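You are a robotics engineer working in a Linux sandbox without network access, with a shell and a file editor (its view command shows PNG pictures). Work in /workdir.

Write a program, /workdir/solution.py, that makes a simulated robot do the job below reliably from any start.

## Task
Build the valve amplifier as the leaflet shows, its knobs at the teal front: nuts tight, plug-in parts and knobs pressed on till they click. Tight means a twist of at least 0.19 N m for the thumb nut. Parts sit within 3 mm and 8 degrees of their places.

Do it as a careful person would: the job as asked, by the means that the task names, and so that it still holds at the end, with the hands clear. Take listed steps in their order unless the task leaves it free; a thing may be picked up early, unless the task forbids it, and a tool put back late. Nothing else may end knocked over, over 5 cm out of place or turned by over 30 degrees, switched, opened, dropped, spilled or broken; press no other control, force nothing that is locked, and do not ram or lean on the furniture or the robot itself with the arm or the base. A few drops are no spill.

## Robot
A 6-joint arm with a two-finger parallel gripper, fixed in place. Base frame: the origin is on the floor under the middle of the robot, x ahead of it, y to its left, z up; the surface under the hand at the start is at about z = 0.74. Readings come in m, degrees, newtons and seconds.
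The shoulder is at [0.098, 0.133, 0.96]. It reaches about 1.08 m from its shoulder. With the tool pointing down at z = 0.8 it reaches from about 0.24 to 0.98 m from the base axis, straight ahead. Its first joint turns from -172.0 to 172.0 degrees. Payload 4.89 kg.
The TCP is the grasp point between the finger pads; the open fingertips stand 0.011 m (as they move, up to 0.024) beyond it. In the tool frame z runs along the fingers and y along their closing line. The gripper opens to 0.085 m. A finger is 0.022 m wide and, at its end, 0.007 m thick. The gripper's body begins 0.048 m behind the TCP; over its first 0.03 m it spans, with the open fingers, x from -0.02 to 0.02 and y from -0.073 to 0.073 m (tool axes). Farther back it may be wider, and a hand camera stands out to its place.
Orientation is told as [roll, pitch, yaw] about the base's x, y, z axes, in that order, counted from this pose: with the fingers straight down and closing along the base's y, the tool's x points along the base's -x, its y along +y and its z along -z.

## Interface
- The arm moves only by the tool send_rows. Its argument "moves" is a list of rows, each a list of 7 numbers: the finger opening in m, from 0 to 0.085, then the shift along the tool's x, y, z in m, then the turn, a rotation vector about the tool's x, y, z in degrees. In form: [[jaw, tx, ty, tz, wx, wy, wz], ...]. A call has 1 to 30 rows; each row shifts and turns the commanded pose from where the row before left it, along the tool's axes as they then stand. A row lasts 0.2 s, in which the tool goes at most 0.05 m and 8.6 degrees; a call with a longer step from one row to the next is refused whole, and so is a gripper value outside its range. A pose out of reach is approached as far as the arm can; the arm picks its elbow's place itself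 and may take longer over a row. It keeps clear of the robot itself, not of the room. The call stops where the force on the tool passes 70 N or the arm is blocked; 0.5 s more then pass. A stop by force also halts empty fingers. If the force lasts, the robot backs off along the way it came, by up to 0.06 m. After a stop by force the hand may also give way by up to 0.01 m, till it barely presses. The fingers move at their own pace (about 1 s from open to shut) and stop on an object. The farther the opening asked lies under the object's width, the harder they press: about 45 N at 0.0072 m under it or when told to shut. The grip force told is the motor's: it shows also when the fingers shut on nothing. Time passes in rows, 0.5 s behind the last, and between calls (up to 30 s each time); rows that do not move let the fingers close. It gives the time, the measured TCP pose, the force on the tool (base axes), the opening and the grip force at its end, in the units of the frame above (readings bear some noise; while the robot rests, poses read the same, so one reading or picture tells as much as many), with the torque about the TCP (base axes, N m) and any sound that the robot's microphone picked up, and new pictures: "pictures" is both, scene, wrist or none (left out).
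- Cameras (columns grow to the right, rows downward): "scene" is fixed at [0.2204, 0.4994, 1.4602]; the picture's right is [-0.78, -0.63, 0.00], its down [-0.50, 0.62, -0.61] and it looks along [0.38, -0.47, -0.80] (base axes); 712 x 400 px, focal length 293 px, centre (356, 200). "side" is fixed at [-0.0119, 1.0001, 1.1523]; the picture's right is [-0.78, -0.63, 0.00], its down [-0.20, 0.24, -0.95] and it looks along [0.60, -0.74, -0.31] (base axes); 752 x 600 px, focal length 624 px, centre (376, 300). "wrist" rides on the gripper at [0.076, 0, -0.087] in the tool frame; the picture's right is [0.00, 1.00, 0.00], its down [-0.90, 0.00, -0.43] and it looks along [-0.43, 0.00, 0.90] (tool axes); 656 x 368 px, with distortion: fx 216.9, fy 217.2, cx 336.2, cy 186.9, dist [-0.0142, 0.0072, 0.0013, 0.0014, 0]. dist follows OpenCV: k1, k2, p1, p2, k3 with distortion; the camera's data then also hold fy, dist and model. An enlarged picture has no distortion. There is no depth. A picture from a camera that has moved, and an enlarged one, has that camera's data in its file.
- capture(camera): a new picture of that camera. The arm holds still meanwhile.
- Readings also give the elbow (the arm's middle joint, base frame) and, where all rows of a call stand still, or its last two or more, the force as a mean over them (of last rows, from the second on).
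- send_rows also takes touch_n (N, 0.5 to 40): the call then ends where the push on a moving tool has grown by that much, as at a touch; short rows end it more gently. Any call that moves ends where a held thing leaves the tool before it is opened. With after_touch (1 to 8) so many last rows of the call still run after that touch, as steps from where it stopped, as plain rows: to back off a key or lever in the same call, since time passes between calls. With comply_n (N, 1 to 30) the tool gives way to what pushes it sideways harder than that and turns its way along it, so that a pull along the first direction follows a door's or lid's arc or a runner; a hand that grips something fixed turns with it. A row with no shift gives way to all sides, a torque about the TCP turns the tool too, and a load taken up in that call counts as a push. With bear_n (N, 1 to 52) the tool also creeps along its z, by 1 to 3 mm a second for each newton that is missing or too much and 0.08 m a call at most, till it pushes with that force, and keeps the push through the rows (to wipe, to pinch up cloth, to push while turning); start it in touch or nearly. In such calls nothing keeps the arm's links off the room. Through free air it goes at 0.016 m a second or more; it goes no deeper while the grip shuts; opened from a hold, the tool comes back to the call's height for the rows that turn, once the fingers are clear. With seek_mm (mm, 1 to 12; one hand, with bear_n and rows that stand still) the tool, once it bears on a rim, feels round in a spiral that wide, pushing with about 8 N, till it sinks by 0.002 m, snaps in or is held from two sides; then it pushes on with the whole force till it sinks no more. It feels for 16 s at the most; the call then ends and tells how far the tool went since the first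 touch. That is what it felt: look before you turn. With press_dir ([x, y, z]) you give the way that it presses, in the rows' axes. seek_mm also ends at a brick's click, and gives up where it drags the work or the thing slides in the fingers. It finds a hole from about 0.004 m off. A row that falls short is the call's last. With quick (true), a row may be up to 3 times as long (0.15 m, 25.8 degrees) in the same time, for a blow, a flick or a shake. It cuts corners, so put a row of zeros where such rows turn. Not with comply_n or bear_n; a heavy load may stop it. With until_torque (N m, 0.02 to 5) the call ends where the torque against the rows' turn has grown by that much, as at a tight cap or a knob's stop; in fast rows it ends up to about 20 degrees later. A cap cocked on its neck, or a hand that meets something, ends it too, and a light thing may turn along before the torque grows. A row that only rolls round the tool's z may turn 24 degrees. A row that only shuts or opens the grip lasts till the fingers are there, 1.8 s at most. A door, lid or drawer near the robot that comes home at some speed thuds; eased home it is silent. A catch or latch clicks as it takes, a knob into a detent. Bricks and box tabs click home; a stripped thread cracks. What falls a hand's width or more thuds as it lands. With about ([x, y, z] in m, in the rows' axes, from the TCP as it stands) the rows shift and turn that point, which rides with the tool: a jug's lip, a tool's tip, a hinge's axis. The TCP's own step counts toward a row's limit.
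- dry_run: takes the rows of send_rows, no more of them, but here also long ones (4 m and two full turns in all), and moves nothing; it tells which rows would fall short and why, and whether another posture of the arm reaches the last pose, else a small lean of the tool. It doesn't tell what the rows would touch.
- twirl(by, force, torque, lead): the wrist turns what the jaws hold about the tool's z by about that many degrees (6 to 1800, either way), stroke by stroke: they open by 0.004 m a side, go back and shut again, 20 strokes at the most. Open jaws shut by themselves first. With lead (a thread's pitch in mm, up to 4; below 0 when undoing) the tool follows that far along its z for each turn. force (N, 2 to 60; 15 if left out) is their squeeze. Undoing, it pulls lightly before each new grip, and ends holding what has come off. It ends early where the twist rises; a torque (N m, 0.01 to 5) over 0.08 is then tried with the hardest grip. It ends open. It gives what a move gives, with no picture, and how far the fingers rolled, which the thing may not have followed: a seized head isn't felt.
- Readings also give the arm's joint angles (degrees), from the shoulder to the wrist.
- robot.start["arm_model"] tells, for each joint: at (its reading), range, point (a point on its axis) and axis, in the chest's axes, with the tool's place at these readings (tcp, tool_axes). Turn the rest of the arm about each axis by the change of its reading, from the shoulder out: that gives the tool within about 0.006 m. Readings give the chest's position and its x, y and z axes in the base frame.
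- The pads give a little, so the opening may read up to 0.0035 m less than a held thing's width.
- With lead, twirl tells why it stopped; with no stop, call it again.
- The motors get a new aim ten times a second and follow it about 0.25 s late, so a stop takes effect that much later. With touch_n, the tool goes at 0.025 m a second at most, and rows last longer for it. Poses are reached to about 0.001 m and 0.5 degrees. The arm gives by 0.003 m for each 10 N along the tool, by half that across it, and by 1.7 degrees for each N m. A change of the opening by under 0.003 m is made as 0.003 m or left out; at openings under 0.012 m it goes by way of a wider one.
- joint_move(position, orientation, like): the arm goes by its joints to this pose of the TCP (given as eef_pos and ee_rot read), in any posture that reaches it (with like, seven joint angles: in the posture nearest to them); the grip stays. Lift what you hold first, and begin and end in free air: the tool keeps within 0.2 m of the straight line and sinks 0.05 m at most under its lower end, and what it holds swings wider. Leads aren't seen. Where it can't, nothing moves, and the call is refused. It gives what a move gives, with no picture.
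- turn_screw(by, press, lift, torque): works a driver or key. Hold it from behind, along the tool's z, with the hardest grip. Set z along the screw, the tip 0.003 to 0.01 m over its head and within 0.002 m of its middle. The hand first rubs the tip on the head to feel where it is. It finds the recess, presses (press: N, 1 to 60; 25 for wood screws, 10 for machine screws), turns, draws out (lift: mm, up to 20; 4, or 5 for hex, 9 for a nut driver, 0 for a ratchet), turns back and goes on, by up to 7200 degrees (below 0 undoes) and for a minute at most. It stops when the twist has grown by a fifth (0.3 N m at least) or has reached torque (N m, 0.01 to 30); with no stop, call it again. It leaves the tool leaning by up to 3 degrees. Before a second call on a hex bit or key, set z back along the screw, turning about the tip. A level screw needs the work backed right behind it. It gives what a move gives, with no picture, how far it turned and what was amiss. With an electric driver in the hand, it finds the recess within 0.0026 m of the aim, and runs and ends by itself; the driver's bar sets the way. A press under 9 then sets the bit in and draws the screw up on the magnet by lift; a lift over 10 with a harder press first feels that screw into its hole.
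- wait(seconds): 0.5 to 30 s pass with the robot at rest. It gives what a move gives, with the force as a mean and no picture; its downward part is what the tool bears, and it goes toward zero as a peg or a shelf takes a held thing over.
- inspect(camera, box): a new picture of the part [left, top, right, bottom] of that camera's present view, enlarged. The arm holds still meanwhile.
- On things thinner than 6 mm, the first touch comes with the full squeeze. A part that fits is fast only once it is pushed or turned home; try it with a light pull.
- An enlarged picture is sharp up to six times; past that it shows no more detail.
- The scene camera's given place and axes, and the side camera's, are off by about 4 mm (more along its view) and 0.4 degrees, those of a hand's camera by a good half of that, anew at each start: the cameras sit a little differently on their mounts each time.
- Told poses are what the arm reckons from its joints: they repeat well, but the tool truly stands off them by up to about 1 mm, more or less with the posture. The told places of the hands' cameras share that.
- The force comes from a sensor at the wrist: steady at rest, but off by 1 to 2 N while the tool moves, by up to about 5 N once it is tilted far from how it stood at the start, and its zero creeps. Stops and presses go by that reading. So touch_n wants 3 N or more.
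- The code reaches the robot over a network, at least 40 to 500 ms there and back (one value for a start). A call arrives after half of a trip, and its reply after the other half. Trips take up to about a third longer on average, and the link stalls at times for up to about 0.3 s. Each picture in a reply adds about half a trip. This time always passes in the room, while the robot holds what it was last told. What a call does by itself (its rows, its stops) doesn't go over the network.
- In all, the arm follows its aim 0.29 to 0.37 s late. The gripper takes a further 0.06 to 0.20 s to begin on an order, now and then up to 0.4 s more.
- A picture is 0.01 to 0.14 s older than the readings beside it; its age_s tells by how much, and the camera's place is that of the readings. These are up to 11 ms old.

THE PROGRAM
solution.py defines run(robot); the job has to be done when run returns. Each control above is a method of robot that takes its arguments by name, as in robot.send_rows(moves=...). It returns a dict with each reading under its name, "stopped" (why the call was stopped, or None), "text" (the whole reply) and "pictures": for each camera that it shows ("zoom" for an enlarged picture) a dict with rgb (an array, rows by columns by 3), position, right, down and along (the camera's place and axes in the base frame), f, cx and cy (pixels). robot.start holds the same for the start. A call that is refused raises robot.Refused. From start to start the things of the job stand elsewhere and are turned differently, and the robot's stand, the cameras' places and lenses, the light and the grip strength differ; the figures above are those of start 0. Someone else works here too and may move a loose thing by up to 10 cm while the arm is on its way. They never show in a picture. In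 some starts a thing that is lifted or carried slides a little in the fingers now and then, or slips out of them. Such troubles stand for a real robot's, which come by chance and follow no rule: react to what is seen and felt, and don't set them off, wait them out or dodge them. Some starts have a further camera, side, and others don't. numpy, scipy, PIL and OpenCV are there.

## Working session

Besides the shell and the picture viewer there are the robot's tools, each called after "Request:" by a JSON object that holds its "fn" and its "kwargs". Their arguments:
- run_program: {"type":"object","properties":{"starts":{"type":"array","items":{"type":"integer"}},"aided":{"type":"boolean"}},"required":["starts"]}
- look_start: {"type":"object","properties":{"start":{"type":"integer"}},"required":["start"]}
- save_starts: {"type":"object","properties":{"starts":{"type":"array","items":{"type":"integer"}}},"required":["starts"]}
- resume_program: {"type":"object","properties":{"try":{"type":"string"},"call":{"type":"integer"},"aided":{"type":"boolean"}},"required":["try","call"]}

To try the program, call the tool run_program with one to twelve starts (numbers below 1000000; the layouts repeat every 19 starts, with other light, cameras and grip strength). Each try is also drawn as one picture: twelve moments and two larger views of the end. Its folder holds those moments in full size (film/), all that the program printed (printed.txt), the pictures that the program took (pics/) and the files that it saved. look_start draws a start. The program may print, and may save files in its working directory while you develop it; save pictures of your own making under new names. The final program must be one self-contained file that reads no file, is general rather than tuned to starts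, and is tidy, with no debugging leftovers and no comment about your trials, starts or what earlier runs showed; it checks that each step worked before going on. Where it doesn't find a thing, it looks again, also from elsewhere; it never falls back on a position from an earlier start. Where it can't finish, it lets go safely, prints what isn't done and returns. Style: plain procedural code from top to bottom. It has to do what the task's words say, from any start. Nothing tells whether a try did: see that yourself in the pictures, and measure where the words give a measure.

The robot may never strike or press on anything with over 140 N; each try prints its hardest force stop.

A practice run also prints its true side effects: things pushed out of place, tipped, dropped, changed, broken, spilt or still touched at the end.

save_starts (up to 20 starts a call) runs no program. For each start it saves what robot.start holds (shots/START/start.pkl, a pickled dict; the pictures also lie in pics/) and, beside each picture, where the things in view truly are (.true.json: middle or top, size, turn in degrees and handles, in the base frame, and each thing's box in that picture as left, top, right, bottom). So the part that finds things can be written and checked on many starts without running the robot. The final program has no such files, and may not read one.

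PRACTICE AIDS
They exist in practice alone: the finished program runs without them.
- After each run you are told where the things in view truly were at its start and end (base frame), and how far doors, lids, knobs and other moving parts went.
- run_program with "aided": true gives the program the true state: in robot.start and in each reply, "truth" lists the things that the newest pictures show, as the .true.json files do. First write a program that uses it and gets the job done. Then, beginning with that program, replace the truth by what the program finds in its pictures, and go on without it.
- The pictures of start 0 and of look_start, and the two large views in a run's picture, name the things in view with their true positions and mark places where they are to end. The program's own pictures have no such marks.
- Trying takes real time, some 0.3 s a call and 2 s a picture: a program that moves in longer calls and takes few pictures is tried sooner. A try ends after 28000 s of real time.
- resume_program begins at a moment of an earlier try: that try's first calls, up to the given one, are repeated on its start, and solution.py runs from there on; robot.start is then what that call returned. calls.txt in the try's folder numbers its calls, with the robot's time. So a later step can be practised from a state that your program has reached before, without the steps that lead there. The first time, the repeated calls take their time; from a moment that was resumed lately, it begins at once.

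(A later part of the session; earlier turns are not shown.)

Request:
{"fn": "run_program", "kwargs": {"starts": [191,136,139,142,144,150,151,152,154,156,157,166], "aided": true}}

```text
start 191: the program ran to its end; ended at 2364 s after 1222 calls; force stops 0; side effects: none; picture: runs/037_start191/film.png
truly, at the start (base frame, m): amplifier chassis middle [0.552, -0.476, 0.776], turned 4.0 degrees; amplifier board middle [0.781, -0.766, 0.78], turned 170.0 degrees; top plate middle [0.481, -0.766, 0.764], turned -179.0 degrees; spacer sleeve middle [0.29, -0.851, 0.757], turned 4.0 degrees; spacer sleeve middle [0.607, -0.672, 0.757], turned 116.0 degrees; spacer sleeve middle [0.292, -0.666, 0.757], turned 150.0 degrees; spacer sleeve middle [0.459, -0.598, 0.757], turned 20.0 degrees; transformer middle [0.853, -0.615, 0.754], turned 137.0 degrees; speaker relay middle [0.492, -0.665, 0.75], turned 94.0 degrees; finned regulator middle [0.804, -0.538, 0.748], turned 137.0 degrees; can capacitor middle [0.529, -0.582, 0.751], turned -23.0 degrees; can capacitor middle [0.401, -0.485, 0.751], turned -129.0 degrees; radio valve middle [0.321, -0.793, 0.779], turned 150.0 degrees; radio valve middle [0.274, -0.765, 0.779], turned 150.0 degrees; control knob middle [0.594, -0.585, 0.748], turned 169.0 degrees; control knob middle [0.695, -0.628, 0.748], turned 75.0 degrees
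truly, at the end (base frame, m): amplifier chassis middle [0.552, -0.476, 0.776], turned 4.0 degrees; amplifier board middle [0.552, -0.475, 0.789], turned 5.0 degrees; top plate middle [0.553, -0.474, 0.809], turned 4.0 degrees; spacer sleeve middle [0.63, -0.42, 0.782], turned 98.0 degrees; spacer sleeve middle [0.475, -0.528, 0.782], turned 131.0 degrees; spacer sleeve middle [0.637, -0.516, 0.782], turned 96.0 degrees; spacer sleeve middle [0.468, -0.432, 0.782], turned 119.0 degrees; transformer middle [0.549, -0.438, 0.779], turned 5.0 degrees; speaker relay middle [0.488, -0.489, 0.778], turned 4.0 degrees; finned regulator middle [0.618, -0.478, 0.78], turned -175.0 degrees; can capacitor middle [0.5, -0.446, 0.78], turned -10.0 degrees; can capacitor middle [0.599, -0.438, 0.78], turned 27.0 degrees; radio valve middle [0.527, -0.478, 0.802], turned 19.0 degrees; radio valve middle [0.577, -0.474, 0.802], turned -161.0 degrees; control knob middle [0.52, -0.516, 0.812], turned -162.0 degrees; control knob middle [0.555, -0.513, 0.812], turned 110.0 degrees
transformer: the transformer is not where it was
transformer: the transformer slipped out of the fingers
regulator: the regulator slipped out of the fingers
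sleeve: the sleeve slipped out of the fingers
sleeve: the sleeve slipped out of the fingers
plate: the plate slipped out of the fingers
nut: the nut slipped out of the fingers
nut: the nut slipped out of the fingers
nut: the nut slipped out of the fingers
valve: the valve slipped out of the fingers
valve: the valve slipped out of the fingers
knob: the knob slipped out of the fingers
knob: the knob slipped out of the fingers
knob: the knob slipped out of the fingers
knob: the knob slipped out of the fingers
The amplifier is built.

start 136: the program ran to its end; ended at 3104 s after 1412 calls; force stops 0; side effects: none; picture: runs/037_start136/film.png
truly, at the start (base frame, m): amplifier chassis middle [0.536, -0.305, 0.776], turned -1.0 degrees; amplifier board middle [0.729, -0.068, 0.779], turned -86.0 degrees; top plate middle [0.719, -0.306, 0.764], turned -85.0 degrees; spacer sleeve middle [0.406, -0.319, 0.757], turned 28.0 degrees; spacer sleeve middle [0.574, -0.567, 0.757], turned -91.0 degrees; spacer sleeve middle [0.566, -0.527, 0.757], turned -114.0 degrees; spacer sleeve middle [0.467, -0.454, 0.757], turned -179.0 degrees; transformer middle [0.545, 0.026, 0.754], turned 155.0 degrees; speaker relay middle [0.632, 0.032, 0.75], turned -29.0 degrees; finned regulator middle [0.485, -0.049, 0.748], turned 78.0 degrees; can capacitor middle [0.361, -0.106, 0.751], turned -151.0 degrees; can capacitor middle [0.542, -0.413, 0.751], turned 73.0 degrees; radio valve middle [0.725, -0.526, 0.779], turned -59.0 degrees; radio valve middle [0.753, -0.573, 0.779], turned -59.0 degrees; control knob middle [0.582, -0.136, 0.748], turned -102.0 degrees; control knob middle [0.452, -0.204, 0.748], turned -88.0 degrees
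truly, at the end (base frame, m): amplifier chassis middle [0.537, -0.305, 0.776], turned -1.0 degrees; amplifier board middle [0.537, -0.304, 0.789], turned -1.0 degrees; top plate middle [0.537, -0.304, 0.809], turned -1.0 degrees; spacer sleeve middle [0.619, -0.257, 0.782], turned -37.0 degrees; spacer sleeve middle [0.617, -0.353, 0.782], turned -57.0 degrees; spacer sleeve middle [0.455, -0.35, 0.782], turned -25.0 degrees; spacer sleeve middle [0.457, -0.254, 0.782], turned 57.0 degrees; transformer middle [0.538, -0.267, 0.779], turned -1.0 degrees; speaker relay middle [0.472, -0.312, 0.778], turned -1.0 degrees; finned regulator middle [0.602, -0.314, 0.78], turned -1.0 degrees; can capacitor middle [0.588, -0.272, 0.78], turned -135.0 degrees; can capacitor middle [0.488, -0.27, 0.78], turned 135.0 degrees; radio valve middle [0.562, -0.306, 0.802], turned 5.0 degrees; radio valve middle [0.512, -0.305, 0.802], turned -136.0 degrees; control knob middle [0.501, -0.343, 0.812], turned -109.0 degrees; control knob middle [0.573, -0.344, 0.812], turned 43.0 degrees
transformer: the transformer slipped out of the fingers
regulator: the regulator slipped out of the fingers
relay: the relay slipped out of the fingers
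sleeve: the sleeve slipped out of the fingers
sleeve: the sleeve slipped out of the fingers
sleeve: the sleeve slipped out of the fingers
sleeve: the sleeve slipped out of the fingers
plate: the plate slipped out of the fingers
nut: the nut slipped out of the fingers
nut: the nut slipped out of the fingers
nut: the nut slipped out of the fingers
nut: the nut slipped out of the fingers
valve: the valve slipped out of the fingers
valve: the valve slipped out of the fingers
knob: the knob slipped out of the fingers
knob: the knob slipped out of the fingers
knob: the knob slipped out of the fingers
The amplifier is built.

start 139: the program ran to its end; ended at 2510 s after 1183 calls; force stops 0; side effects: none; picture: runs/037_start139/film.png
truly, at the start (base frame, m): amplifier chassis middle [0.512, 0.5, 0.776], turned 94.0 degrees; amplifier board middle [0.761, 0.608, 0.78], turned -88.0 degrees; top plate middle [0.762, 0.398, 0.764], turned -89.0 degrees; spacer sleeve middle [0.619, 0.423, 0.757], turned -167.0 degrees; spacer sleeve middle [0.528, 0.158, 0.757], turned 176.0 degrees; spacer sleeve middle [0.611, 0.313, 0.757], turned 53.0 degrees; spacer sleeve middle [0.831, 0.243, 0.757], turned -96.0 degrees; transformer middle [0.393, 0.662, 0.754], turned 4.0 degrees; speaker relay middle [0.709, 0.781, 0.75], turned -169.0 degrees; finned regulator middle [0.481, 0.73, 0.748], turned 144.0 degrees; can capacitor middle [0.597, 0.363, 0.751], turned 156.0 degrees; can capacitor middle [0.615, 0.679, 0.751], turned 45.0 degrees; radio valve middle [0.769, 0.225, 0.779], turned -117.0 degrees; radio valve middle [0.745, 0.177, 0.779], turned -117.0 degrees; control knob middle [0.671, 0.586, 0.748], turned -62.0 degrees; control knob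 middle [0.644, 0.528, 0.748], turned -63.0 degrees
truly, at the end (base frame, m): amplifier chassis middle [0.512, 0.499, 0.776], turned 94.0 degrees; amplifier board middle [0.511, 0.498, 0.789], turned 94.0 degrees; top plate middle [0.511, 0.499, 0.809], turned 94.0 degrees; spacer sleeve middle [0.457, 0.576, 0.782], turned -113.0 degrees; spacer sleeve middle [0.552, 0.583, 0.782], turned -153.0 degrees; spacer sleeve middle [0.565, 0.422, 0.782], turned -123.0 degrees; spacer sleeve middle [0.469, 0.414, 0.782], turned -63.0 degrees; transformer middle [0.474, 0.496, 0.779], turned 94.0 degrees; speaker relay middle [0.524, 0.434, 0.778], turned 94.0 degrees; finned regulator middle [0.515, 0.564, 0.78], turned 94.0 degrees; can capacitor middle [0.481, 0.446, 0.78], turned -145.0 degrees; can capacitor middle [0.474, 0.546, 0.78], turned 96.0 degrees; radio valve middle [0.513, 0.474, 0.802], turned -131.0 degrees; radio valve middle [0.51, 0.523, 0.802], turned -73.0 degrees; control knob middle [0.549, 0.501, 0.812], turned 36.0 degrees; control knob middle [0.552, 0.465, 0.812], turned -70.0 degrees
board: the board slipped out of the fingers
capacitor: the capacitor slipped out of the fingers
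transformer: the transformer slipped out of the fingers
relay: the arm fell short of its aim
relay: the arm fell short of its aim
relay: the relay slipped out of the fingers
sleeve: the sleeve slipped out of the fingers
sleeve: the sleeve slipped out of the fingers
nut: the nut slipped out of the fingers
valve: the valve slipped out of the fingers
valve: the place on the table is taken
valve: the place on the table is taken
valve: the place on the table is taken
valve: the place on the table is taken
valve: the place on the table is taken
valve: the place on the table is taken
valve: the place on the table is taken
valve: the place on the table is taken
valve: the place on the table is taken
valve: the valve slipped out of the fingers
knob: the knob slipped out of the fingers
knob: the knob slipped out of the fingers
knob: the knob slipped out of the fingers
The amplifier is built.

start 142: the program ran to its end; ended at 1521 s after 712 calls; force stops 0; side effects: none; picture: runs/037_start142/film.png
truly, at the start (base frame, m): amplifier chassis middle [0.624, 0.385, 0.776], turned -77.0 degrees; amplifier board middle [0.835, 0.572, 0.78], turned -90.0 degrees; top plate middle [0.835, 0.354, 0.764], turned -90.0 degrees; spacer sleeve middle [0.485, 0.347, 0.757], turned -25.0 degrees; spacer sleeve middle [0.737, 0.352, 0.757], turned -60.0 degrees; spacer sleeve middle [0.745, 0.404, 0.757], turned 25.0 degrees; spacer sleeve middle [0.741, 0.147, 0.757], turned 178.0 degrees; transformer middle [0.704, 0.682, 0.754], turned 69.0 degrees; speaker relay middle [0.471, 0.425, 0.75], turned 143.0 degrees; finned regulator middle [0.794, 0.714, 0.748], turned -1.0 degrees; can capacitor middle [0.494, 0.52, 0.751], turned 59.0 degrees; can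 capacitor middle [0.497, 0.654, 0.751], turned -48.0 degrees; radio valve middle [0.798, 0.224, 0.779], turned -89.0 degrees; radio valve middle [0.799, 0.17, 0.779], turned -89.0 degrees; control knob middle [0.674, 0.604, 0.748], turned -111.0 degrees; control knob middle [0.748, 0.523, 0.748], turned -82.0 degrees
truly, at the end (base frame, m): amplifier chassis middle [0.624, 0.385, 0.776], turned -77.0 degrees; amplifier board middle [0.444, 0.212, 0.766], turned 90.0 degrees; top plate middle [0.835, 0.354, 0.764], turned -90.0 degrees; spacer sleeve middle [0.372, 0.575, 0.757], turned -22.0 degrees; spacer sleeve middle [0.402, 0.205, 0.787], turned 81.0 degrees; spacer sleeve middle [0.745, 0.404, 0.757], turned 25.0 degrees; spacer sleeve middle [0.741, 0.147, 0.757], turned 178.0 degrees; transformer middle [0.407, 0.212, 0.756], turned 89.0 degrees; speaker relay middle [0.452, 0.147, 0.755], turned 89.0 degrees; finned regulator middle [0.454, 0.277, 0.757], turned 89.0 degrees; can capacitor middle [0.411, 0.162, 0.757], turned -149.0 degrees; can capacitor middle [0.411, 0.262, 0.757], turned -31.0 degrees; radio valve middle [0.798, 0.224, 0.779], turned -89.0 degrees; radio valve middle [0.799, 0.17, 0.779], turned -89.0 degrees; control knob middle [0.674, 0.604, 0.748], turned -111.0 degrees; control knob middle [0.748, 0.523, 0.748], turned -82.0 degrees
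board: the board slipped out of the fingers
transformer: the transformer slipped out of the fingers
regulator: the regulator slipped out of the fingers
relay: the relay slipped out of the fingers
sleeve: the sleeve slipped out of the fingers
sleeve: the sleeve is not where it was
sleeve: the place on the table is taken
sleeve: the assembly has moved
sleeve: the assembly is not where it was
sleeve: the assembly is not where it was
sleeve: the assembly is not where it was
sleeve: the assembly is not where it was
sleeve: the assembly is not where it was
sleeve: the assembly is not where it was
sleeve: the assembly is not where it was
sleeve: the assembly is not where it was
Not done: sleeve, sleeve, sleeve, sleeve, plate, nut, nut, nut, nut, valve, valve, knob, knob, knob

start 144: the program ran to its end; ended at 1993 s after 948 calls; force stops 0; side effects: none; picture: runs/037_start144/film.png
truly, at the start (base frame, m): amplifier chassis middle [0.402, 0.52, 0.776], turned -49.0 degrees; amplifier board middle [0.385, 0.788, 0.78], turned 133.0 degrees; top plate middle [0.566, 0.628, 0.764], turned -45.0 degrees; spacer sleeve middle [0.811, 0.556, 0.757], turned 77.0 degrees; spacer sleeve middle [0.673, 0.472, 0.757], turned 30.0 degrees; spacer sleeve middle [0.297, 0.474, 0.757], turned 65.0 degrees; spacer sleeve middle [0.704, 0.449, 0.757], turned 98.0 degrees; transformer middle [0.16, 0.583, 0.754], turned 166.0 degrees; speaker relay middle [0.287, 0.712, 0.75], turned 47.0 degrees; finned regulator middle [0.221, 0.526, 0.748], turned -91.0 degrees; can capacitor middle [0.148, 0.71, 0.751], turned 97.0 degrees; can capacitor middle [0.344, 0.421, 0.751], turned 75.0 degrees; radio valve middle [0.551, 0.465, 0.779], turned -40.0 degrees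; radio valve middle [0.592, 0.43, 0.779], turned -40.0 degrees; control knob middle [0.253, 0.684, 0.748], turned -55.0 degrees; control knob middle [0.297, 0.628, 0.748], turned -79.0 degrees
truly, at the end (base frame, m): amplifier chassis middle [0.402, 0.519, 0.776], turned -49.0 degrees; amplifier board middle [0.402, 0.519, 0.789], turned -49.0 degrees; top plate middle [0.402, 0.519, 0.809], turned -49.0 degrees; spacer sleeve middle [0.492, 0.49, 0.782], turned -77.0 degrees; spacer sleeve middle [0.313, 0.55, 0.782], turned 81.0 degrees; spacer sleeve middle [0.419, 0.427, 0.782], turned 82.0 degrees; spacer sleeve middle [0.386, 0.612, 0.782], turned -131.0 degrees; transformer middle [0.43, 0.544, 0.779], turned -49.0 degrees; speaker relay middle [0.353, 0.563, 0.778], turned -49.0 degrees; finned regulator middle [0.438, 0.464, 0.78], turned 131.0 degrees; can capacitor middle [0.46, 0.503, 0.78], turned 132.0 degrees; can capacitor middle [0.394, 0.579, 0.78], turned -71.0 degrees; radio valve middle [0.418, 0.5, 0.802], turned 6.0 degrees; radio valve middle [0.385, 0.538, 0.802], turned 71.0 degrees; control knob middle [0.396, 0.467, 0.812], turned -32.0 degrees; control knob middle [0.349, 0.521, 0.812], turned -108.0 degrees
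capacitor: the capacitor slipped out of the fingers
transformer: the transformer slipped out of the fingers
relay: the relay slipped out of the fingers
sleeve: the sleeve slipped out of the fingers
sleeve: the sleeve slipped out of the fingers
sleeve: the sleeve slipped out of the fingers
valve: the valve slipped out of the fingers
valve: the valve slipped out of the fingers
knob: the knob slipped out of the fingers
The amplifier is built.

start 150: the program ran to its end; ended at 3123 s after 1417 calls; force stops 0; side effects: none; picture: runs/037_start150/film.png
truly, at the start (base frame, m): amplifier chassis middle [0.606, 0.34, 0.776], turned -90.0 degrees; amplifier board middle [0.638, 0.708, 0.773], turned 105.0 degrees; top plate middle [0.77, 0.293, 0.764], turned -95.0 degrees; spacer sleeve middle [0.804, 0.087, 0.757], turned -134.0 degrees; spacer sleeve middle [0.582, 0.207, 0.757], turned 83.0 degrees; spacer sleeve middle [0.898, 0.08, 0.757], turned 44.0 degrees; spacer sleeve middle [0.595, 0.517, 0.757], turned -23.0 degrees; transformer middle [0.435, 0.302, 0.754], turned 60.0 degrees; speaker relay middle [0.484, 0.371, 0.75], turned 139.0 degrees; finned regulator middle [0.471, 0.695, 0.748], turned 15.0 degrees; can capacitor middle [0.735, 0.486, 0.751], turned 172.0 degrees; can capacitor middle [0.405, 0.505, 0.751], turned 34.0 degrees; radio valve middle [0.685, 0.129, 0.779], turned -89.0 degrees; radio valve middle [0.686, 0.075, 0.779], turned -89.0 degrees; control knob middle [0.489, 0.436, 0.748], turned -124.0 degrees; control knob middle [0.656, 0.475, 0.748], turned -93.0 degrees
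truly, at the end (base frame, m): amplifier chassis middle [0.607, 0.34, 0.776], turned -90.0 degrees; amplifier board middle [0.609, 0.339, 0.789], turned -90.0 degrees; top plate middle [0.608, 0.339, 0.809], turned -90.0 degrees; spacer sleeve middle [0.56, 0.259, 0.782], turned -104.0 degrees; spacer sleeve middle [0.656, 0.258, 0.782], turned 88.0 degrees; spacer sleeve middle [0.656, 0.42, 0.782], turned -52.0 degrees; spacer sleeve middle [0.56, 0.42, 0.782], turned -84.0 degrees; transformer middle [0.646, 0.339, 0.779], turned -90.0 degrees; speaker relay middle [0.6, 0.404, 0.778], turned -90.0 degrees; finned regulator middle [0.599, 0.274, 0.78], turned -90.0 degrees; can capacitor middle [0.642, 0.389, 0.78], turned -151.0 degrees; can capacitor middle [0.642, 0.289, 0.78], turned -29.0 degrees; radio valve middle [0.608, 0.364, 0.802], turned 133.0 degrees; radio valve middle [0.608, 0.314, 0.802], turned -136.0 degrees; control knob middle [0.57, 0.375, 0.812], turned 90.0 degrees; control knob middle [0.57, 0.303, 0.812], turned -98.0 degrees
board: the board slipped out of the fingers
capacitor: the capacitor slipped out of the fingers
regulator: the regulator slipped out of the fingers
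regulator: the regulator is not where it was
regulator: the regulator is not where it was
regulator: the regulator is not where it was
regulator: the regulator is not where it was
regulator: the fingers did not close on the regulator
relay: the relay slipped out of the fingers
sleeve: the sleeve slipped out of the fingers
sleeve: the sleeve slipped out of the fingers
nut: the nut slipped out of the fingers
valve: the valve slipped out of the fingers
valve: the valve slipped out of the fingers
knob: the knob slipped out of the fingers
knob: the knob slipped out of the fingers
knob: the knob is not where it was
knob: the knob slipped out of the fingers
The amplifier is built.

start 151: the program ran to its end; ended at 2518 s after 1203 calls; force stops 0; side effects: none; picture: runs/037_start151/film.png
truly, at the start (base frame, m): amplifier chassis middle [0.6, 0.297, 0.776], turned 178.0 degrees; amplifier board middle [0.774, 0.524, 0.78], turned -85.0 degrees; top plate middle [0.78, 0.314, 0.764], turned -88.0 degrees; spacer sleeve middle [0.772, -0.024, 0.757], turned -172.0 degrees; spacer sleeve middle [0.569, 0.185, 0.757], turned 7.0 degrees; spacer sleeve middle [0.431, 0.291, 0.757], turned 122.0 degrees; spacer sleeve middle [0.718, 0.023, 0.757], turned -145.0 degrees; transformer middle [0.632, 0.615, 0.754], turned 137.0 degrees; speaker relay middle [0.652, 0.453, 0.75], turned -60.0 degrees; finned regulator middle [0.429, 0.34, 0.748], turned 149.0 degrees; can capacitor middle [0.454, 0.421, 0.751], turned 78.0 degrees; can capacitor middle [0.692, 0.73, 0.751], turned 139.0 degrees; radio valve middle [0.705, 0.162, 0.779], turned -71.0 degrees; radio valve middle [0.723, 0.111, 0.779], turned -71.0 degrees; control knob middle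 [0.548, 0.47, 0.748], turned -108.0 degrees; control knob middle [0.52, 0.393, 0.748], turned -68.0 degrees
truly, at the end (base frame, m): amplifier chassis middle [0.599, 0.297, 0.776], turned 178.0 degrees; amplifier board middle [0.599, 0.296, 0.789], turned 178.0 degrees; top plate middle [0.599, 0.296, 0.809], turned 177.0 degrees; spacer sleeve middle [0.517, 0.251, 0.782], turned -130.0 degrees; spacer sleeve middle [0.683, 0.34, 0.782], turned 23.0 degrees; spacer sleeve middle [0.521, 0.347, 0.782], turned -23.0 degrees; spacer sleeve middle [0.679, 0.244, 0.782], turned 127.0 degrees; transformer middle [0.597, 0.259, 0.779], turned 177.0 degrees; speaker relay middle [0.664, 0.302, 0.778], turned 177.0 degrees; finned regulator middle [0.534, 0.308, 0.78], turned 178.0 degrees; can capacitor middle [0.648, 0.261, 0.78], turned -51.0 degrees; can capacitor middle [0.548, 0.265, 0.78], turned -144.0 degrees; radio valve middle [0.624, 0.296, 0.802], turned 98.0 degrees; radio valve middle [0.574, 0.298, 0.802], turned -136.0 degrees; control knob middle [0.637, 0.334, 0.812], turned -113.0 degrees; control knob middle [0.601, 0.335, 0.812], turned -161.0 degrees
capacitor: the capacitor slipped out of the fingers
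transformer: the transformer slipped out of the fingers
transformer: the fingers met something on the way to the transformer
regulator: the regulator slipped out of the fingers
sleeve: the sleeve slipped out of the fingers
sleeve: the sleeve slipped out of the fingers
sleeve: the sleeve slipped out of the fingers
plate: the plate slipped out of the fingers
nut: the nut slipped out of the fingers
nut: the nut slipped out of the fingers
nut: the nut slipped out of the fingers
valve: the valve slipped out of the fingers
valve: the valve slipped out of the fingers
knob: the knob slipped out of the fingers
The amplifier is built.

start 152: the program ran to its end; ended at 2442 s after 1212 calls; force stops 0; side effects: none; picture: runs/037_start152/film.png
truly, at the start (base frame, m): amplifier chassis middle [0.574, 0.376, 0.776], turned 90.0 degrees; amplifier board middle [0.797, 0.591, 0.78], turned -88.0 degrees; top plate middle [0.798, 0.335, 0.764], turned -91.0 degrees; spacer sleeve middle [0.45, 0.246, 0.757], turned 169.0 degrees; spacer sleeve middle [0.45, 0.086, 0.757], turned 165.0 degrees; spacer sleeve middle [0.764, 0.061, 0.757], turned -166.0 degrees; spacer sleeve middle [0.683, 0.308, 0.757], turned -131.0 degrees; transformer middle [0.551, 0.662, 0.754], turned -90.0 degrees; speaker relay middle [0.745, 0.464, 0.75], turned 85.0 degrees; finned regulator middle [0.437, 0.504, 0.748], turned 168.0 degrees; can capacitor middle [0.424, 0.414, 0.751], turned 148.0 degrees; can capacitor middle [0.622, 0.673, 0.751], turned -84.0 degrees; radio valve middle [0.726, 0.189, 0.779], turned -69.0 degrees; radio valve middle [0.745, 0.138, 0.779], turned -69.0 degrees; control knob middle [0.665, 0.543, 0.748], turned -57.0 degrees; control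 knob middle [0.535, 0.509, 0.748], turned -81.0 degrees
truly, at the end (base frame, m): amplifier chassis middle [0.573, 0.375, 0.776], turned 89.0 degrees; amplifier board middle [0.571, 0.375, 0.789], turned 90.0 degrees; top plate middle [0.571, 0.376, 0.809], turned 89.0 degrees; spacer sleeve middle [0.621, 0.456, 0.782], turned -171.0 degrees; spacer sleeve middle [0.523, 0.295, 0.782], turned -179.0 degrees; spacer sleeve middle [0.524, 0.456, 0.782], turned 80.0 degrees; spacer sleeve middle [0.619, 0.294, 0.782], turned 171.0 degrees; transformer middle [0.534, 0.375, 0.779], turned 90.0 degrees; speaker relay middle [0.58, 0.31, 0.778], turned 90.0 degrees; finned regulator middle [0.581, 0.44, 0.78], turned 90.0 degrees; can capacitor middle [0.538, 0.325, 0.78], turned 151.0 degrees; can capacitor middle [0.539, 0.425, 0.78], turned -70.0 degrees; radio valve middle [0.572, 0.35, 0.802], turned 11.0 degrees; radio valve middle [0.573, 0.4, 0.802], turned -122.0 degrees; control knob middle [0.61, 0.375, 0.812], turned -16.0 degrees; control knob middle [0.61, 0.339, 0.812], turned -139.0 degrees
board: the board slipped out of the fingers
transformer: the transformer slipped out of the fingers
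regulator: the regulator slipped out of the fingers
sleeve: the sleeve slipped out of the fingers
sleeve: the sleeve slipped out of the fingers
plate: the plate slipped out of the fingers
valve: the valve slipped out of the fingers
valve: the valve is not where it was
valve: the arm fell short of its aim
valve: the valve slipped out of the fingers
knob: the knob slipped out of the fingers
knob: the knob slipped out of the fingers
The amplifier is built.

start 154: the program ran to its end; ended at 2523 s after 1169 calls; force stops 1, the hardest at 70 N; side effects: none; picture: runs/037_start154/film.png
truly, at the start (base frame, m): amplifier chassis middle [0.593, 0.237, 0.776], turned -31.0 degrees; amplifier board middle [0.795, 0.412, 0.78], turned -90.0 degrees; top plate middle [0.792, 0.201, 0.764], turned -91.0 degrees; spacer sleeve middle [0.545, -0.005, 0.757], turned 75.0 degrees; spacer sleeve middle [0.664, 0.065, 0.757], turned -172.0 degrees; spacer sleeve middle [0.55, 0.051, 0.757], turned 12.0 degrees; spacer sleeve middle [0.581, -0.016, 0.757], turned 40.0 degrees; transformer middle [0.391, 0.34, 0.754], turned 144.0 degrees; speaker relay middle [0.682, 0.517, 0.75], turned -57.0 degrees; finned regulator middle [0.613, 0.501, 0.748], turned -145.0 degrees; can capacitor middle [0.516, 0.381, 0.751], turned 140.0 degrees; can capacitor middle [0.544, 0.503, 0.751], turned -135.0 degrees; radio valve middle [0.749, 0.062, 0.779], turned -59.0 degrees; radio valve middle [0.777, 0.015, 0.779], turned -59.0 degrees; control knob middle [0.7, 0.388, 0.748], turned -19.0 degrees; control knob middle [0.643, 0.385, 0.748], turned -80.0 degrees
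truly, at the end (base frame, m): amplifier chassis middle [0.591, 0.236, 0.776], turned -31.0 degrees; amplifier board middle [0.591, 0.237, 0.789], turned -31.0 degrees; top plate middle [0.591, 0.237, 0.809], turned -31.0 degrees; spacer sleeve middle [0.547, 0.321, 0.782], turned 178.0 degrees; spacer sleeve middle [0.498, 0.239, 0.782], turned -116.0 degrees; spacer sleeve middle [0.636, 0.155, 0.782], turned 157.0 degrees; spacer sleeve middle [0.686, 0.237, 0.782], turned 59.0 degrees; transformer middle [0.61, 0.269, 0.779], turned -31.0 degrees; speaker relay middle [0.53, 0.263, 0.778], turned -31.0 degrees; finned regulator middle [0.642, 0.196, 0.78], turned -31.0 degrees; can capacitor middle [0.565, 0.292, 0.78], turned 100.0 degrees; can capacitor middle [0.651, 0.24, 0.78], turned -173.0 degrees; radio valve middle [0.569, 0.249, 0.802], turned 15.0 degrees; radio valve middle [0.612, 0.223, 0.802], turned 92.0 degrees; control knob middle [0.54, 0.223, 0.812], turned -46.0 degrees; control knob middle [0.601, 0.185, 0.812], turned 97.0 degrees
capacitor: the capacitor slipped out of the fingers
transformer: the transformer slipped out of the fingers
regulator: the regulator slipped out of the fingers
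regulator: the regulator is not where it was
sleeve: the sleeve slipped out of the fingers
sleeve: the sleeve slipped out of the fingers
sleeve: the sleeve slipped out of the fingers
nut: the nut slipped out of the fingers
valve: the valve slipped out of the fingers
valve: the valve slipped out of the fingers
knob: the knob slipped out of the fingers
knob: the knob slipped out of the fingers
knob: the knob is not where it was
knob: the knob slipped out of the fingers
The amplifier is built.

start 156: the program ran to its end; ended at 2985 s after 1423 calls; force stops 0; side effects: none; picture: runs/037_start156/film.png
truly, at the start (base frame, m): amplifier chassis middle [0.486, 0.464, 0.776], turned -49.0 degrees; amplifier board middle [0.444, 0.742, 0.78], turned -43.0 degrees; top plate middle [0.607, 0.568, 0.764], turned -48.0 degrees; spacer sleeve middle [0.702, 0.399, 0.757], turned 156.0 degrees; spacer sleeve middle [0.683, 0.287, 0.757], turned -30.0 degrees; spacer sleeve middle [0.371, 0.364, 0.757], turned -62.0 degrees; spacer sleeve middle [0.647, 0.15, 0.757], turned 50.0 degrees; transformer middle [0.203, 0.729, 0.754], turned -131.0 degrees; speaker relay middle [0.157, 0.597, 0.75], turned -18.0 degrees; finned regulator middle [0.313, 0.663, 0.748], turned 79.0 degrees; can capacitor middle [0.196, 0.518, 0.751], turned -97.0 degrees; can capacitor middle [0.255, 0.361, 0.751], turned 125.0 degrees; radio valve middle [0.73, 0.436, 0.779], turned -33.0 degrees; radio valve middle [0.775, 0.407, 0.779], turned -33.0 degrees; control knob middle [0.249, 0.51, 0.748], turned -45.0 degrees; control knob middle [0.313, 0.464, 0.748], turned -22.0 degrees
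truly, at the end (base frame, m): amplifier chassis middle [0.486, 0.464, 0.776], turned -49.0 degrees; amplifier board middle [0.487, 0.465, 0.789], turned -49.0 degrees; top plate middle [0.487, 0.465, 0.809], turned -49.0 degrees; spacer sleeve middle [0.576, 0.436, 0.782], turned 40.0 degrees; spacer sleeve middle [0.47, 0.557, 0.782], turned 8.0 degrees; spacer sleeve middle [0.398, 0.495, 0.782], turned -99.0 degrees; spacer sleeve middle [0.504, 0.373, 0.782], turned 93.0 degrees; transformer middle [0.515, 0.489, 0.779], turned -49.0 degrees; speaker relay middle [0.437, 0.508, 0.778], turned -49.0 degrees; finned regulator middle [0.523, 0.41, 0.78], turned 131.0 degrees; can capacitor middle [0.479, 0.524, 0.78], turned 44.0 degrees; can capacitor middle [0.544, 0.449, 0.78], turned -170.0 degrees; radio valve middle [0.73, 0.436, 0.779], turned -33.0 degrees; radio valve middle [0.775, 0.407, 0.779], turned -33.0 degrees; control knob middle [0.249, 0.51, 0.748], turned -45.0 degrees; control knob middle [0.313, 0.464, 0.748], turned -22.0 degrees
board: the board slipped out of the fingers
capacitor: the capacitor slipped out of the fingers
capacitor: the capacitor is not where it was
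regulator: the regulator slipped out of the fingers
relay: the relay slipped out of the fingers
sleeve: the sleeve slipped out of the fingers
sleeve: the sleeve slipped out of the fingers
plate: the plate slipped out of the fingers
nut: the nut slipped out of the fingers
nut: the fingers met something on the way to the nut
nut: the nut slipped out of the fingers
nut: the nut slipped out of the fingers
nut: the nut is not where it was
nut: the nut is not where it was
nut: the nut is not where it was
nut: no nut is to be seen
nut: the nut is not where it was
nut: the nut is not where it was
nut: the nut is not where it was
nut: no nut is to be seen
nut: the nut is not where it was
nut: the nut is not where it was
nut: the nut is not where it was
nut: no nut is to be seen
Not done: nut, valve, valve, knob, knob, knob

start 157: the program ran to its end; ended at 2187 s after 1134 calls; force stops 0; side effects: none; picture: runs/037_start157/film.png
truly, at the start (base frame, m): amplifier chassis middle [0.454, 0.322, 0.776], turned -92.0 degrees; amplifier board middle [0.673, 0.509, 0.78], turned -94.0 degrees; top plate middle [0.735, 0.304, 0.764], turned -90.0 degrees; spacer sleeve middle [0.605, 0.342, 0.757], turned 89.0 degrees; spacer sleeve middle [0.539, -0.002, 0.757], turned -166.0 degrees; spacer sleeve middle [0.556, 0.275, 0.757], turned 136.0 degrees; spacer sleeve middle [0.632, 0.118, 0.757], turned -133.0 degrees; transformer middle [0.657, 0.653, 0.754], turned 112.0 degrees; speaker relay middle [0.446, 0.634, 0.75], turned -59.0 degrees; finned regulator middle [0.442, 0.57, 0.748], turned 38.0 degrees; can capacitor middle [0.606, 0.233, 0.751], turned 157.0 degrees; can capacitor middle [0.57, 0.422, 0.751], turned 36.0 degrees; radio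 valve middle [0.776, 0.127, 0.779], turned -124.0 degrees; radio valve middle [0.746, 0.082, 0.779], turned -124.0 degrees; control knob middle [0.557, 0.535, 0.748], turned -89.0 degrees; control knob middle [0.447, 0.471, 0.748], turned -123.0 degrees
truly, at the end (base frame, m): amplifier chassis middle [0.455, 0.322, 0.776], turned -92.0 degrees; amplifier board middle [0.457, 0.322, 0.789], turned -92.0 degrees; top plate middle [0.457, 0.323, 0.809], turned -92.0 degrees; spacer sleeve middle [0.411, 0.405, 0.782], turned -109.0 degrees; spacer sleeve middle [0.501, 0.24, 0.782], turned -67.0 degrees; spacer sleeve middle [0.406, 0.243, 0.782], turned 97.0 degrees; spacer sleeve middle [0.507, 0.401, 0.782], turned -107.0 degrees; transformer middle [0.494, 0.321, 0.779], turned -92.0 degrees; speaker relay middle [0.45, 0.387, 0.778], turned -92.0 degrees; finned regulator middle [0.445, 0.258, 0.78], turned -92.0 degrees; can capacitor middle [0.491, 0.371, 0.78], turned -135.0 degrees; can capacitor middle [0.488, 0.271, 0.78], turned 118.0 degrees; radio valve middle [0.455, 0.297, 0.802], turned -47.0 degrees; radio valve middle [0.456, 0.347, 0.802], turned 178.0 degrees; control knob middle [0.418, 0.324, 0.812], turned -129.0 degrees; control knob middle [0.416, 0.288, 0.812], turned -99.0 degrees
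board: the board slipped out of the fingers
capacitor: the capacitor slipped out of the fingers
transformer: the transformer slipped out of the fingers
regulator: the regulator slipped out of the fingers
sleeve: the sleeve slipped out of the fingers
sleeve: the sleeve slipped out of the fingers
plate: the plate slipped out of the fingers
nut: the nut slipped out of the fingers
nut: the nut slipped out of the fingers
valve: the valve slipped out of the fingers
valve: the valve slipped out of the fingers
knob: the knob slipped out of the fingers
knob: the knob slipped out of the fingers
knob: the knob slipped out of the fingers
The amplifier is built.

start 166: the program ran to its end; ended at 2087 s after 1085 calls; force stops 0; side effects: none; picture: runs/037_start166/film.png
truly, at the start (base frame, m): amplifier chassis middle [0.569, -0.491, 0.776], turned -163.0 degrees; amplifier board middle [0.75, -0.724, 0.776], turned 17.0 degrees; top plate middle [0.493, -0.785, 0.764], turned 179.0 degrees; spacer sleeve middle [0.491, -0.615, 0.757], turned -12.0 degrees; spacer sleeve middle [0.3, -0.638, 0.757], turned -106.0 degrees; spacer sleeve middle [0.25, -0.482, 0.757], turned 8.0 degrees; spacer sleeve middle [0.351, -0.767, 0.757], turned 82.0 degrees; transformer middle [0.515, -0.685, 0.754], turned 7.0 degrees; speaker relay middle [0.551, -0.617, 0.75], turned 105.0 degrees; finned regulator middle [0.851, -0.585, 0.748], turned -173.0 degrees; can capacitor middle [0.773, -0.525, 0.751], turned -14.0 degrees; can capacitor middle [0.745, -0.38, 0.751], turned 170.0 degrees; radio valve middle [0.293, -0.781, 0.779], turned 146.0 degrees; radio valve middle [0.248, -0.751, 0.779], turned 146.0 degrees; control knob middle [0.6, -0.661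, 0.748], turned 153.0 degrees; control knob middle [0.654, -0.606, 0.748], turned -179.0 degrees
truly, at the end (base frame, m): amplifier chassis middle [0.57, -0.491, 0.776], turned -163.0 degrees; amplifier board middle [0.57, -0.493, 0.789], turned -163.0 degrees; top plate middle [0.57, -0.493, 0.809], turned -163.0 degrees; spacer sleeve middle [0.507, -0.563, 0.782], turned -35.0 degrees; spacer sleeve middle [0.661, -0.515, 0.782], turned -66.0 degrees; spacer sleeve middle [0.478, -0.471, 0.782], turned 25.0 degrees; spacer sleeve middle [0.633, -0.423, 0.782], turned 130.0 degrees; transformer middle [0.581, -0.528, 0.779], turned -163.0 degrees; speaker relay middle [0.629, -0.465, 0.778], turned -163.0 degrees; finned regulator middle [0.505, -0.503, 0.78], turned 17.0 degrees; can capacitor middle [0.532, -0.539, 0.78], turned -99.0 degrees; can capacitor middle [0.627, -0.51, 0.78], turned 113.0 degrees; radio valve middle [0.593, -0.485, 0.802], turned 8.0 degrees; radio valve middle [0.546, -0.499, 0.802], turned -154.0 degrees; control knob middle [0.558, -0.456, 0.812], turned 25.0 degrees; control knob middle [0.593, -0.445, 0.812], turned 99.0 degrees
transformer: the transformer slipped out of the fingers
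regulator: the regulator slipped out of the fingers
regulator: the regulator slipped out of the fingers
sleeve: the sleeve slipped out of the fingers
sleeve: the sleeve slipped out of the fingers
nut: the nut slipped out of the fingers
nut: the nut slipped out of the fingers
valve: the valve slipped out of the fingers
valve: the valve slipped out of the fingers
knob: the knob slipped out of the fingers
knob: the knob slipped out of the fingers
knob: the knob slipped out of the fingers
The amplifier is built.
```

```bash
cd /workdir; grep -n "" runs/037_start142/log.txt | sed -n '/INJECTED sleeve/,$p' | cut -c1-230 | head -50
```

```text
207:  1002 c466 INJECTED sleeve <-65.3 -25.7 116.0|0.0 0.0 77.2>
208:  1002 c467    ! send_rows {'stopped': 'the held thing left the tool'}
209:  1006 c468 trouble the sleeve slipped out of the fingers
210:  1037 c485 spots sleeve [[0.77 [662.16 399.44 797.00]] [0.18 [770.16 469.44 749.00]] [0.18 [720.16 437.44 749.00]]]
211:  1037 c485 found sleeve 0.77 <657.2 397.6 796.1|-3.9 16.4 26.5>
212:  1037 c485   truth [-3.40 -1.16 2.36] {'centre': [0.665, 0.401, 0.81], 'size': [0.015, 0.015, 0.034], 'yaw': -85.0, 'tilt': 0, 'foot_top_z': [0.793, 0.827]}
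213:  1053 c491 askew 0.42 0.57 <675.4 410.2 773.4|106.8 33.7 -107.6>
214:  1053 c491 confirm sleeve 0.57 0.00 [-0.14 0.59 -38.79] [-0.82 -0.57 0.0080]
215:  1053 c491 trouble the sleeve is not where it was
216:  1088 c508 spots sleeve [[0.53 [664.16 401.44 821.00]] [0.18 [742.16 451.44 749.00]] [0.17 [958.16 409.44 833.00]]]
217:  1088 c508 found sleeve 0.53 <657.5 397.5 796.8|-4.6 15.6 32.8>
218:  1088 c508   truth [-3.52 -0.92 3.15] {'centre': [0.665, 0.401, 0.81], 'size': [0.015, 0.015, 0.034], 'yaw': -85.0, 'tilt': 0, 'foot_top_z': [0.793, 0.827]}
219:  1103 c514 askew 0.39 0.74 <676.1 408.2 773.4|109.1 30.9 -109.6>
220:  1103 c514 confirm sleeve 0.74 0.06 [0.18 -0.76 -39.71] [-0.85 -0.52 0.0048]
221:  1103 c514 plan sleeve False <-22.0 4.6 18.9|85.1 57.8 84.7> <450.6 488.4 748.5|109.1 30.9 -109.6>
222:  1117 c516 confirm sleeve 0.99 0.00 [-2.27 0.95 0.0000] [-0.94 -0.33 0.0048]
223:  1117 c516 plan sleeve False <-20.4 -3.2 17.0|-80.9 46.7 -46.7> <491.7 270.2 748.5|46.7 80.9 -46.7>
224:  1128 c518 confirm sleeve 0.99 0.00 [0.08 -0.68 0.0000] [-0.97 -0.24 0.0048]
225:  1134 c521 shut sleeve 35.60 34.00 31.00 [2.20 1.50 2.20]
226:  1134 c522 held [0.19 0.21 2.39] [-0.18 -0.28 -0.75]
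227:  1142 c525 lower 15.04 [1.00 -0.20 -2.90] True
228:  1142 c525 trouble the place on the table is taken
229:  1151 c528 lower 1.75 [0.80 -0.70 -2.60] True
230:  1154 c530 plan sleeve True <0.0 0.0 41.5|142.8 -109.6 0.0> <560.1 452.6 766.0|-0.0 -0.0 -122.2>
231:  1156 c532 confirm sleeve 0.94 1 [-0.27 -0.13 0.0000] [-0.0000 -0.0000 1.00]
232:  1163 c535 shut sleeve 14.80 15.00 30.40 [0.30 0.10 1.40]
233:  1163 c536 held [-0.26 0.43 -0.26] [-0.56 -0.12 0.0087]
234:  1170 c539 deck 0.29 <-0.3 -4.4 -0.0|0.0 0.0 0.3>
235:  1170 c539 trouble the assembly has moved
236:  1179 c542 lower -1.10 [-0.20 0.40 1.20] True
237:  1208 c556 study board 0.26 <626.3 384.2 768.5|2.9 1.0 -76.8> <0.2 -0.1 0.0|-0.2 -0.2 -0.0> [0.00 0.00]
238:  1224 c564 assembly []
239:  1224 c564 trouble the assembly is not where it was
240:  1250 c577 study board 0.26 <626.3 384.2 768.6|3.0 0.9 -76.8> <-0.1 -0.3 -0.0|-0.2 -0.2 -0.0> [0.00 0.00]
241:  1266 c585 assembly []
242:  1266 c585 trouble the assembly is not where it was
243:  1293 c598 study board 0.25 <626.1 384.0 768.5|3.1 0.4 -76.8> <0.1 0.0 0.3|-0.2 -0.2 -0.0> [0.00 0.00]
244:  1308 c606 assembly []
245:  1308 c606 trouble the assembly is not where it was
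246:  1335 c619 study board 0.25 <626.2 384.1 769.0|2.7 1.1 -76.7> <0.0 -0.1 -0.1|-0.3 -0.2 -0.0> [0.00 0.00]
247:  1350 c627 assembly []
248:  1350 c627 trouble the assembly is not where it was
249:  1377 c640 study board 0.25 <626.4 384.0 768.7|3.0 0.8 -76.8> <-0.0 -0.3 -0.0|-0.3 -0.2 -0.1> [0.00 0.00]
250:  1392 c648 assembly []
251:  1392 c648 trouble the assembly is not where it was
252:  1419 c661 study board 0.25 <626.2 384.2 768.2|2.5 0.6 -76.8> <0.1 -0.0 0.4|-0.2 -0.2 -0.1> [0.00 0.00]
253:  1434 c669 assembly []
254:  1434 c669 trouble the assembly is not where it was
255:  1461 c682 study board 0.25 <626.3 384.0 768.9|3.5 1.0 -76.7> <-0.2 -0.1 -0.3|-0.3 -0.2 -0.0> [0.00 0.00]
256:  1477 c690 assembly []
```

```bash
cd /workdir; cat /tmp/t2.py; awk '/INJECTED nut/{n++} n>=3' runs/037_start156/log.txt | cut -c1-230 | head -60
```

```text
exec(open('/workdir/dev/cs.py').read())
import sys
ims=[]
for a in sys.argv[1:]:
    s,c=map(int,a.split(':'))
    f=case_file(s,c); c=load_case(f); print(f)
    th=c['thing']
    if 'T' in th:
        p=middle_of(th['kind'],th['T'])
        for v in c['views'][:3]:
            ims.append(label(crop(overlay(v,[(SHAPE[th['kind']],th['T'],(0,255,255))],gain=1.4),v,p,0.06 if th['kind'] not in BIG else .16,300),f"{s}:{v['call']}"))
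        while len(ims)%3: ims.append(ims[0]*0)
sheet(ims,6)
  1863 c886 INJECTED nut <-80.6 48.1 66.3|0.0 -0.0 49.3>
  1863 c887    ! send_rows {'stopped': 'the held thing left the tool'}
  1867 c888 trouble the nut slipped out of the fingers
  1901 c905 spots nut [[0.40 [471.56 560.78 815.86]] [0.18 [623.56 546.78 749.86]] [0.17 [595.56 578.78 749.86]]]
  1901 c905 found nut 0.40 <470.1 556.7 808.9|-3.5 3.8 85.0>
  1916 c911 confirm nut 0.91 1 [0.33 0.19 0.37] [-0.0000 -0.0031 1.00]
  1916 c911 plan nut True <0.0 0.0 27.6|0.0 180.0 0.0> <470.6 558.1 802.9|0.0 0.0 55.7>
  1919 c913 confirm nut 0.85 1 [0.13 -0.04 0.0000] [-0.0003 -0.0030 1.00]
  1925 c916 shut nut 24.80 24.40 35.60 [-1.40 0.30 0.90]
  1925 c917 held [0.03 -0.21 0.50] [-0.38 -0.15 0.0130]
  1926 c918 lower 6.37 [-0.50 0.00 1.60] True
  1936 c921 DONE nut
  1962 c933 confirm nut 0.13 0.00 [-3.36 1.54 -0.11] [0.81 -0.17 -0.57]
  1962 c933 trouble the nut is not where it was
  1995 c950 spots nut [[0.13 [647.56 152.78 749.86]] [0.13 [701.56 442.78 845.86]] [0.10 [555.56 590.78 749.86]]]
  2024 c966 spots nut [[0.19 [427.56 798.78 755.86]] [0.18 [623.56 546.78 749.86]] [0.17 [395.56 762.78 749.86]]]
  2024 c966 found nut 0.19 <423.9 804.2 754.5|31.7 88.2 -30.5>
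  2040 c972 confirm nut 0.28 0.00 [-1.39 -2.16 -0.88] [0.71 -0.70 -0.0066]
  2040 c972 trouble the nut is not where it was
  2072 c989 spots nut [[0.17 [395.56 762.78 749.86]] [0.14 [623.56 546.78 749.86]] [0.14 [427.56 798.78 755.86]]]
  2104 c1005 spots nut [[0.18 [625.56 546.78 749.86]] [0.17 [395.56 762.78 749.86]] [0.17 [599.56 574.78 749.86]]]
  2104 c1005 found nut 0.18 <615.9 545.0 753.1|-20.9 67.3 30.2>
  2120 c1011 confirm nut 0.28 0.00 [5.80 -0.94 -1.63] [-0.68 -0.67 -0.29]
  2120 c1011 trouble the nut is not where it was
  2152 c1028 spots nut [[0.20 [647.56 150.78 749.86]] [0.14 [501.56 732.78 749.86]] [0.14 [555.56 588.78 749.86]]]
  2188 c1044 spots nut [[0.17 [601.56 572.78 749.86]] [0.16 [397.56 764.78 749.86]] [0.16 [555.56 588.78 749.86]]]
  2232 c1070 assembly [0.94 0.79 0.74]
  2232 c1070 found holder 1.26 <752.4 420.9 741.9|0.0 -0.0 146.5>
  2232 c1070 found knob 1.33 <313.4 464.0 741.9|0.0 0.0 -0.0>
  2232 c1070   truth [0.42 0.0060 2.11] {'centre': [0.313, 0.464, 0.748], 'size': [0.021, 0.021, 0.016], 'yaw': -22.0, 'tilt': 0, 'foot_top_z': [0.74, 0.756]}
  2232 c1070 found knob 1.27 <333.6 551.5 741.9|-0.0 0.0 0.0>
  2232 c1070   truth [20.55 87.46 2.11] {'centre': [0.313, 0.464, 0.748], 'size': [0.021, 0.021, 0.016], 'yaw': -22.0, 'tilt': 0, 'foot_top_z': [0.74, 0.756]}
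  2232 c1070 found valve 1.26 <729.8 435.8 746.9|0.0 -0.0 146.5>
  2232 c1070   truth [-0.25 -0.15 1.86] {'centre': [0.73, 0.436, 0.779], 'size': [0.022, 0.022, 0.068], 'yaw': -33.0, 'tilt': 0, 'foot_top_z': [0.745, 0.813]}
  2232 c1070 found valve 1.26 <774.9 406.0 746.9|0.0 -0.0 146.5>
  2232 c1070   truth [-0.21 -0.93 1.86] {'centre': [0.775, 0.407, 0.779], 'size': [0.022, 0.022, 0.068], 'yaw': -33.0, 'tilt': 0, 'foot_top_z': [0.745, 0.813]}
  2232 c1070 found knob 1.21 <249.3 510.4 741.9|-0.0 -0.0 0.0>
  2232 c1070   truth [0.26 0.39 2.11] {'centre': [0.249, 0.51, 0.748], 'size': [0.021, 0.021, 0.016], 'yaw': -45.0, 'tilt': 0, 'foot_top_z': [0.74, 0.756]}
  2232 c1070 trouble no nut is to be seen
  2271 c1087 spots nut [[0.21 [647.56 152.78 749.86]] [0.17 [595.56 578.78 749.86]] [0.15 [555.56 588.78 749.86]]]
  2310 c1103 spots nut [[0.17 [397.56 764.78 749.86]] [0.17 [595.56 578.78 749.86]] [0.15 [555.56 588.78 749.86]]]
  2310 c1103 found nut 0.17 <397.8 756.6 753.9|-86.5 40.8 104.5>
  2329 c1109 confirm nut 0.33 0.00 [1.19 -3.80 0.58] [-0.70 0.67 0.25]
  2329 c1109 trouble the nut is not where it was
  2362 c1126 spots nut [[0.13 [427.56 798.78 755.86]] [0.13 [595.56 576.78 749.86]] [0.13 [503.56 732.78 749.86]]]
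  2393 c1142 spots nut [[0.16 [555.56 588.78 749.86]] [0.15 [501.56 732.78 749.86]] [0.13 [427.56 798.78 755.86]]]
  2393 c1142 found nut 0.16 <561.5 583.0 753.6|-84.1 34.5 112.4>
  2410 c1148 confirm nut 0.32 0.00 [-4.91 -6.55 0.43] [-0.64 0.72 0.27]
  2410 c1148 trouble the nut is not where it was
  2441 c1165 spots nut [[0.21 [645.56 152.78 749.86]] [0.17 [593.56 580.78 749.86]] [0.14 [499.56 730.78 749.86]]]
  2480 c1181 spots nut [[0.17 [593.56 580.78 749.86]] [0.15 [501.56 732.78 749.86]] [0.14 [429.56 800.78 749.86]]]
  2480 c1181 found nut 0.17 <584.1 580.8 753.1|-25.9 65.3 37.9>
  2496 c1187 confirm nut 0.30 0.00 [-1.65 6.31 -0.77] [-0.70 -0.61 -0.36]
  2496 c1187 trouble the nut is not where it was
  2527 c1204 spots nut [[0.22 [647.56 152.78 749.86]] [0.14 [499.56 730.78 749.86]] [0.12 [459.56 684.78 755.86]]]
  2568 c1220 spots nut [[0.15 [501.56 732.78 749.86]] [0.13 [429.56 800.78 749.86]] [0.13 [623.56 546.78 749.86]]]
  2615 c1246 assembly [0.94 0.65 0.57]
  2615 c1246 found holder 1.22 <752.2 421.2 741.9|-0.0 -0.0 146.4>
  2615 c1246 found valve 1.35 <729.7 436.1 746.9|-0.0 -0.0 146.4>
  2615 c1246   truth [-0.35 0.19 1.86] {'centre': [0.73, 0.436, 0.779], 'size': [0.022, 0.022, 0.068], 'yaw': -33.0, 'tilt': 0, 'foot_top_z': [0.745, 0.813]}
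```

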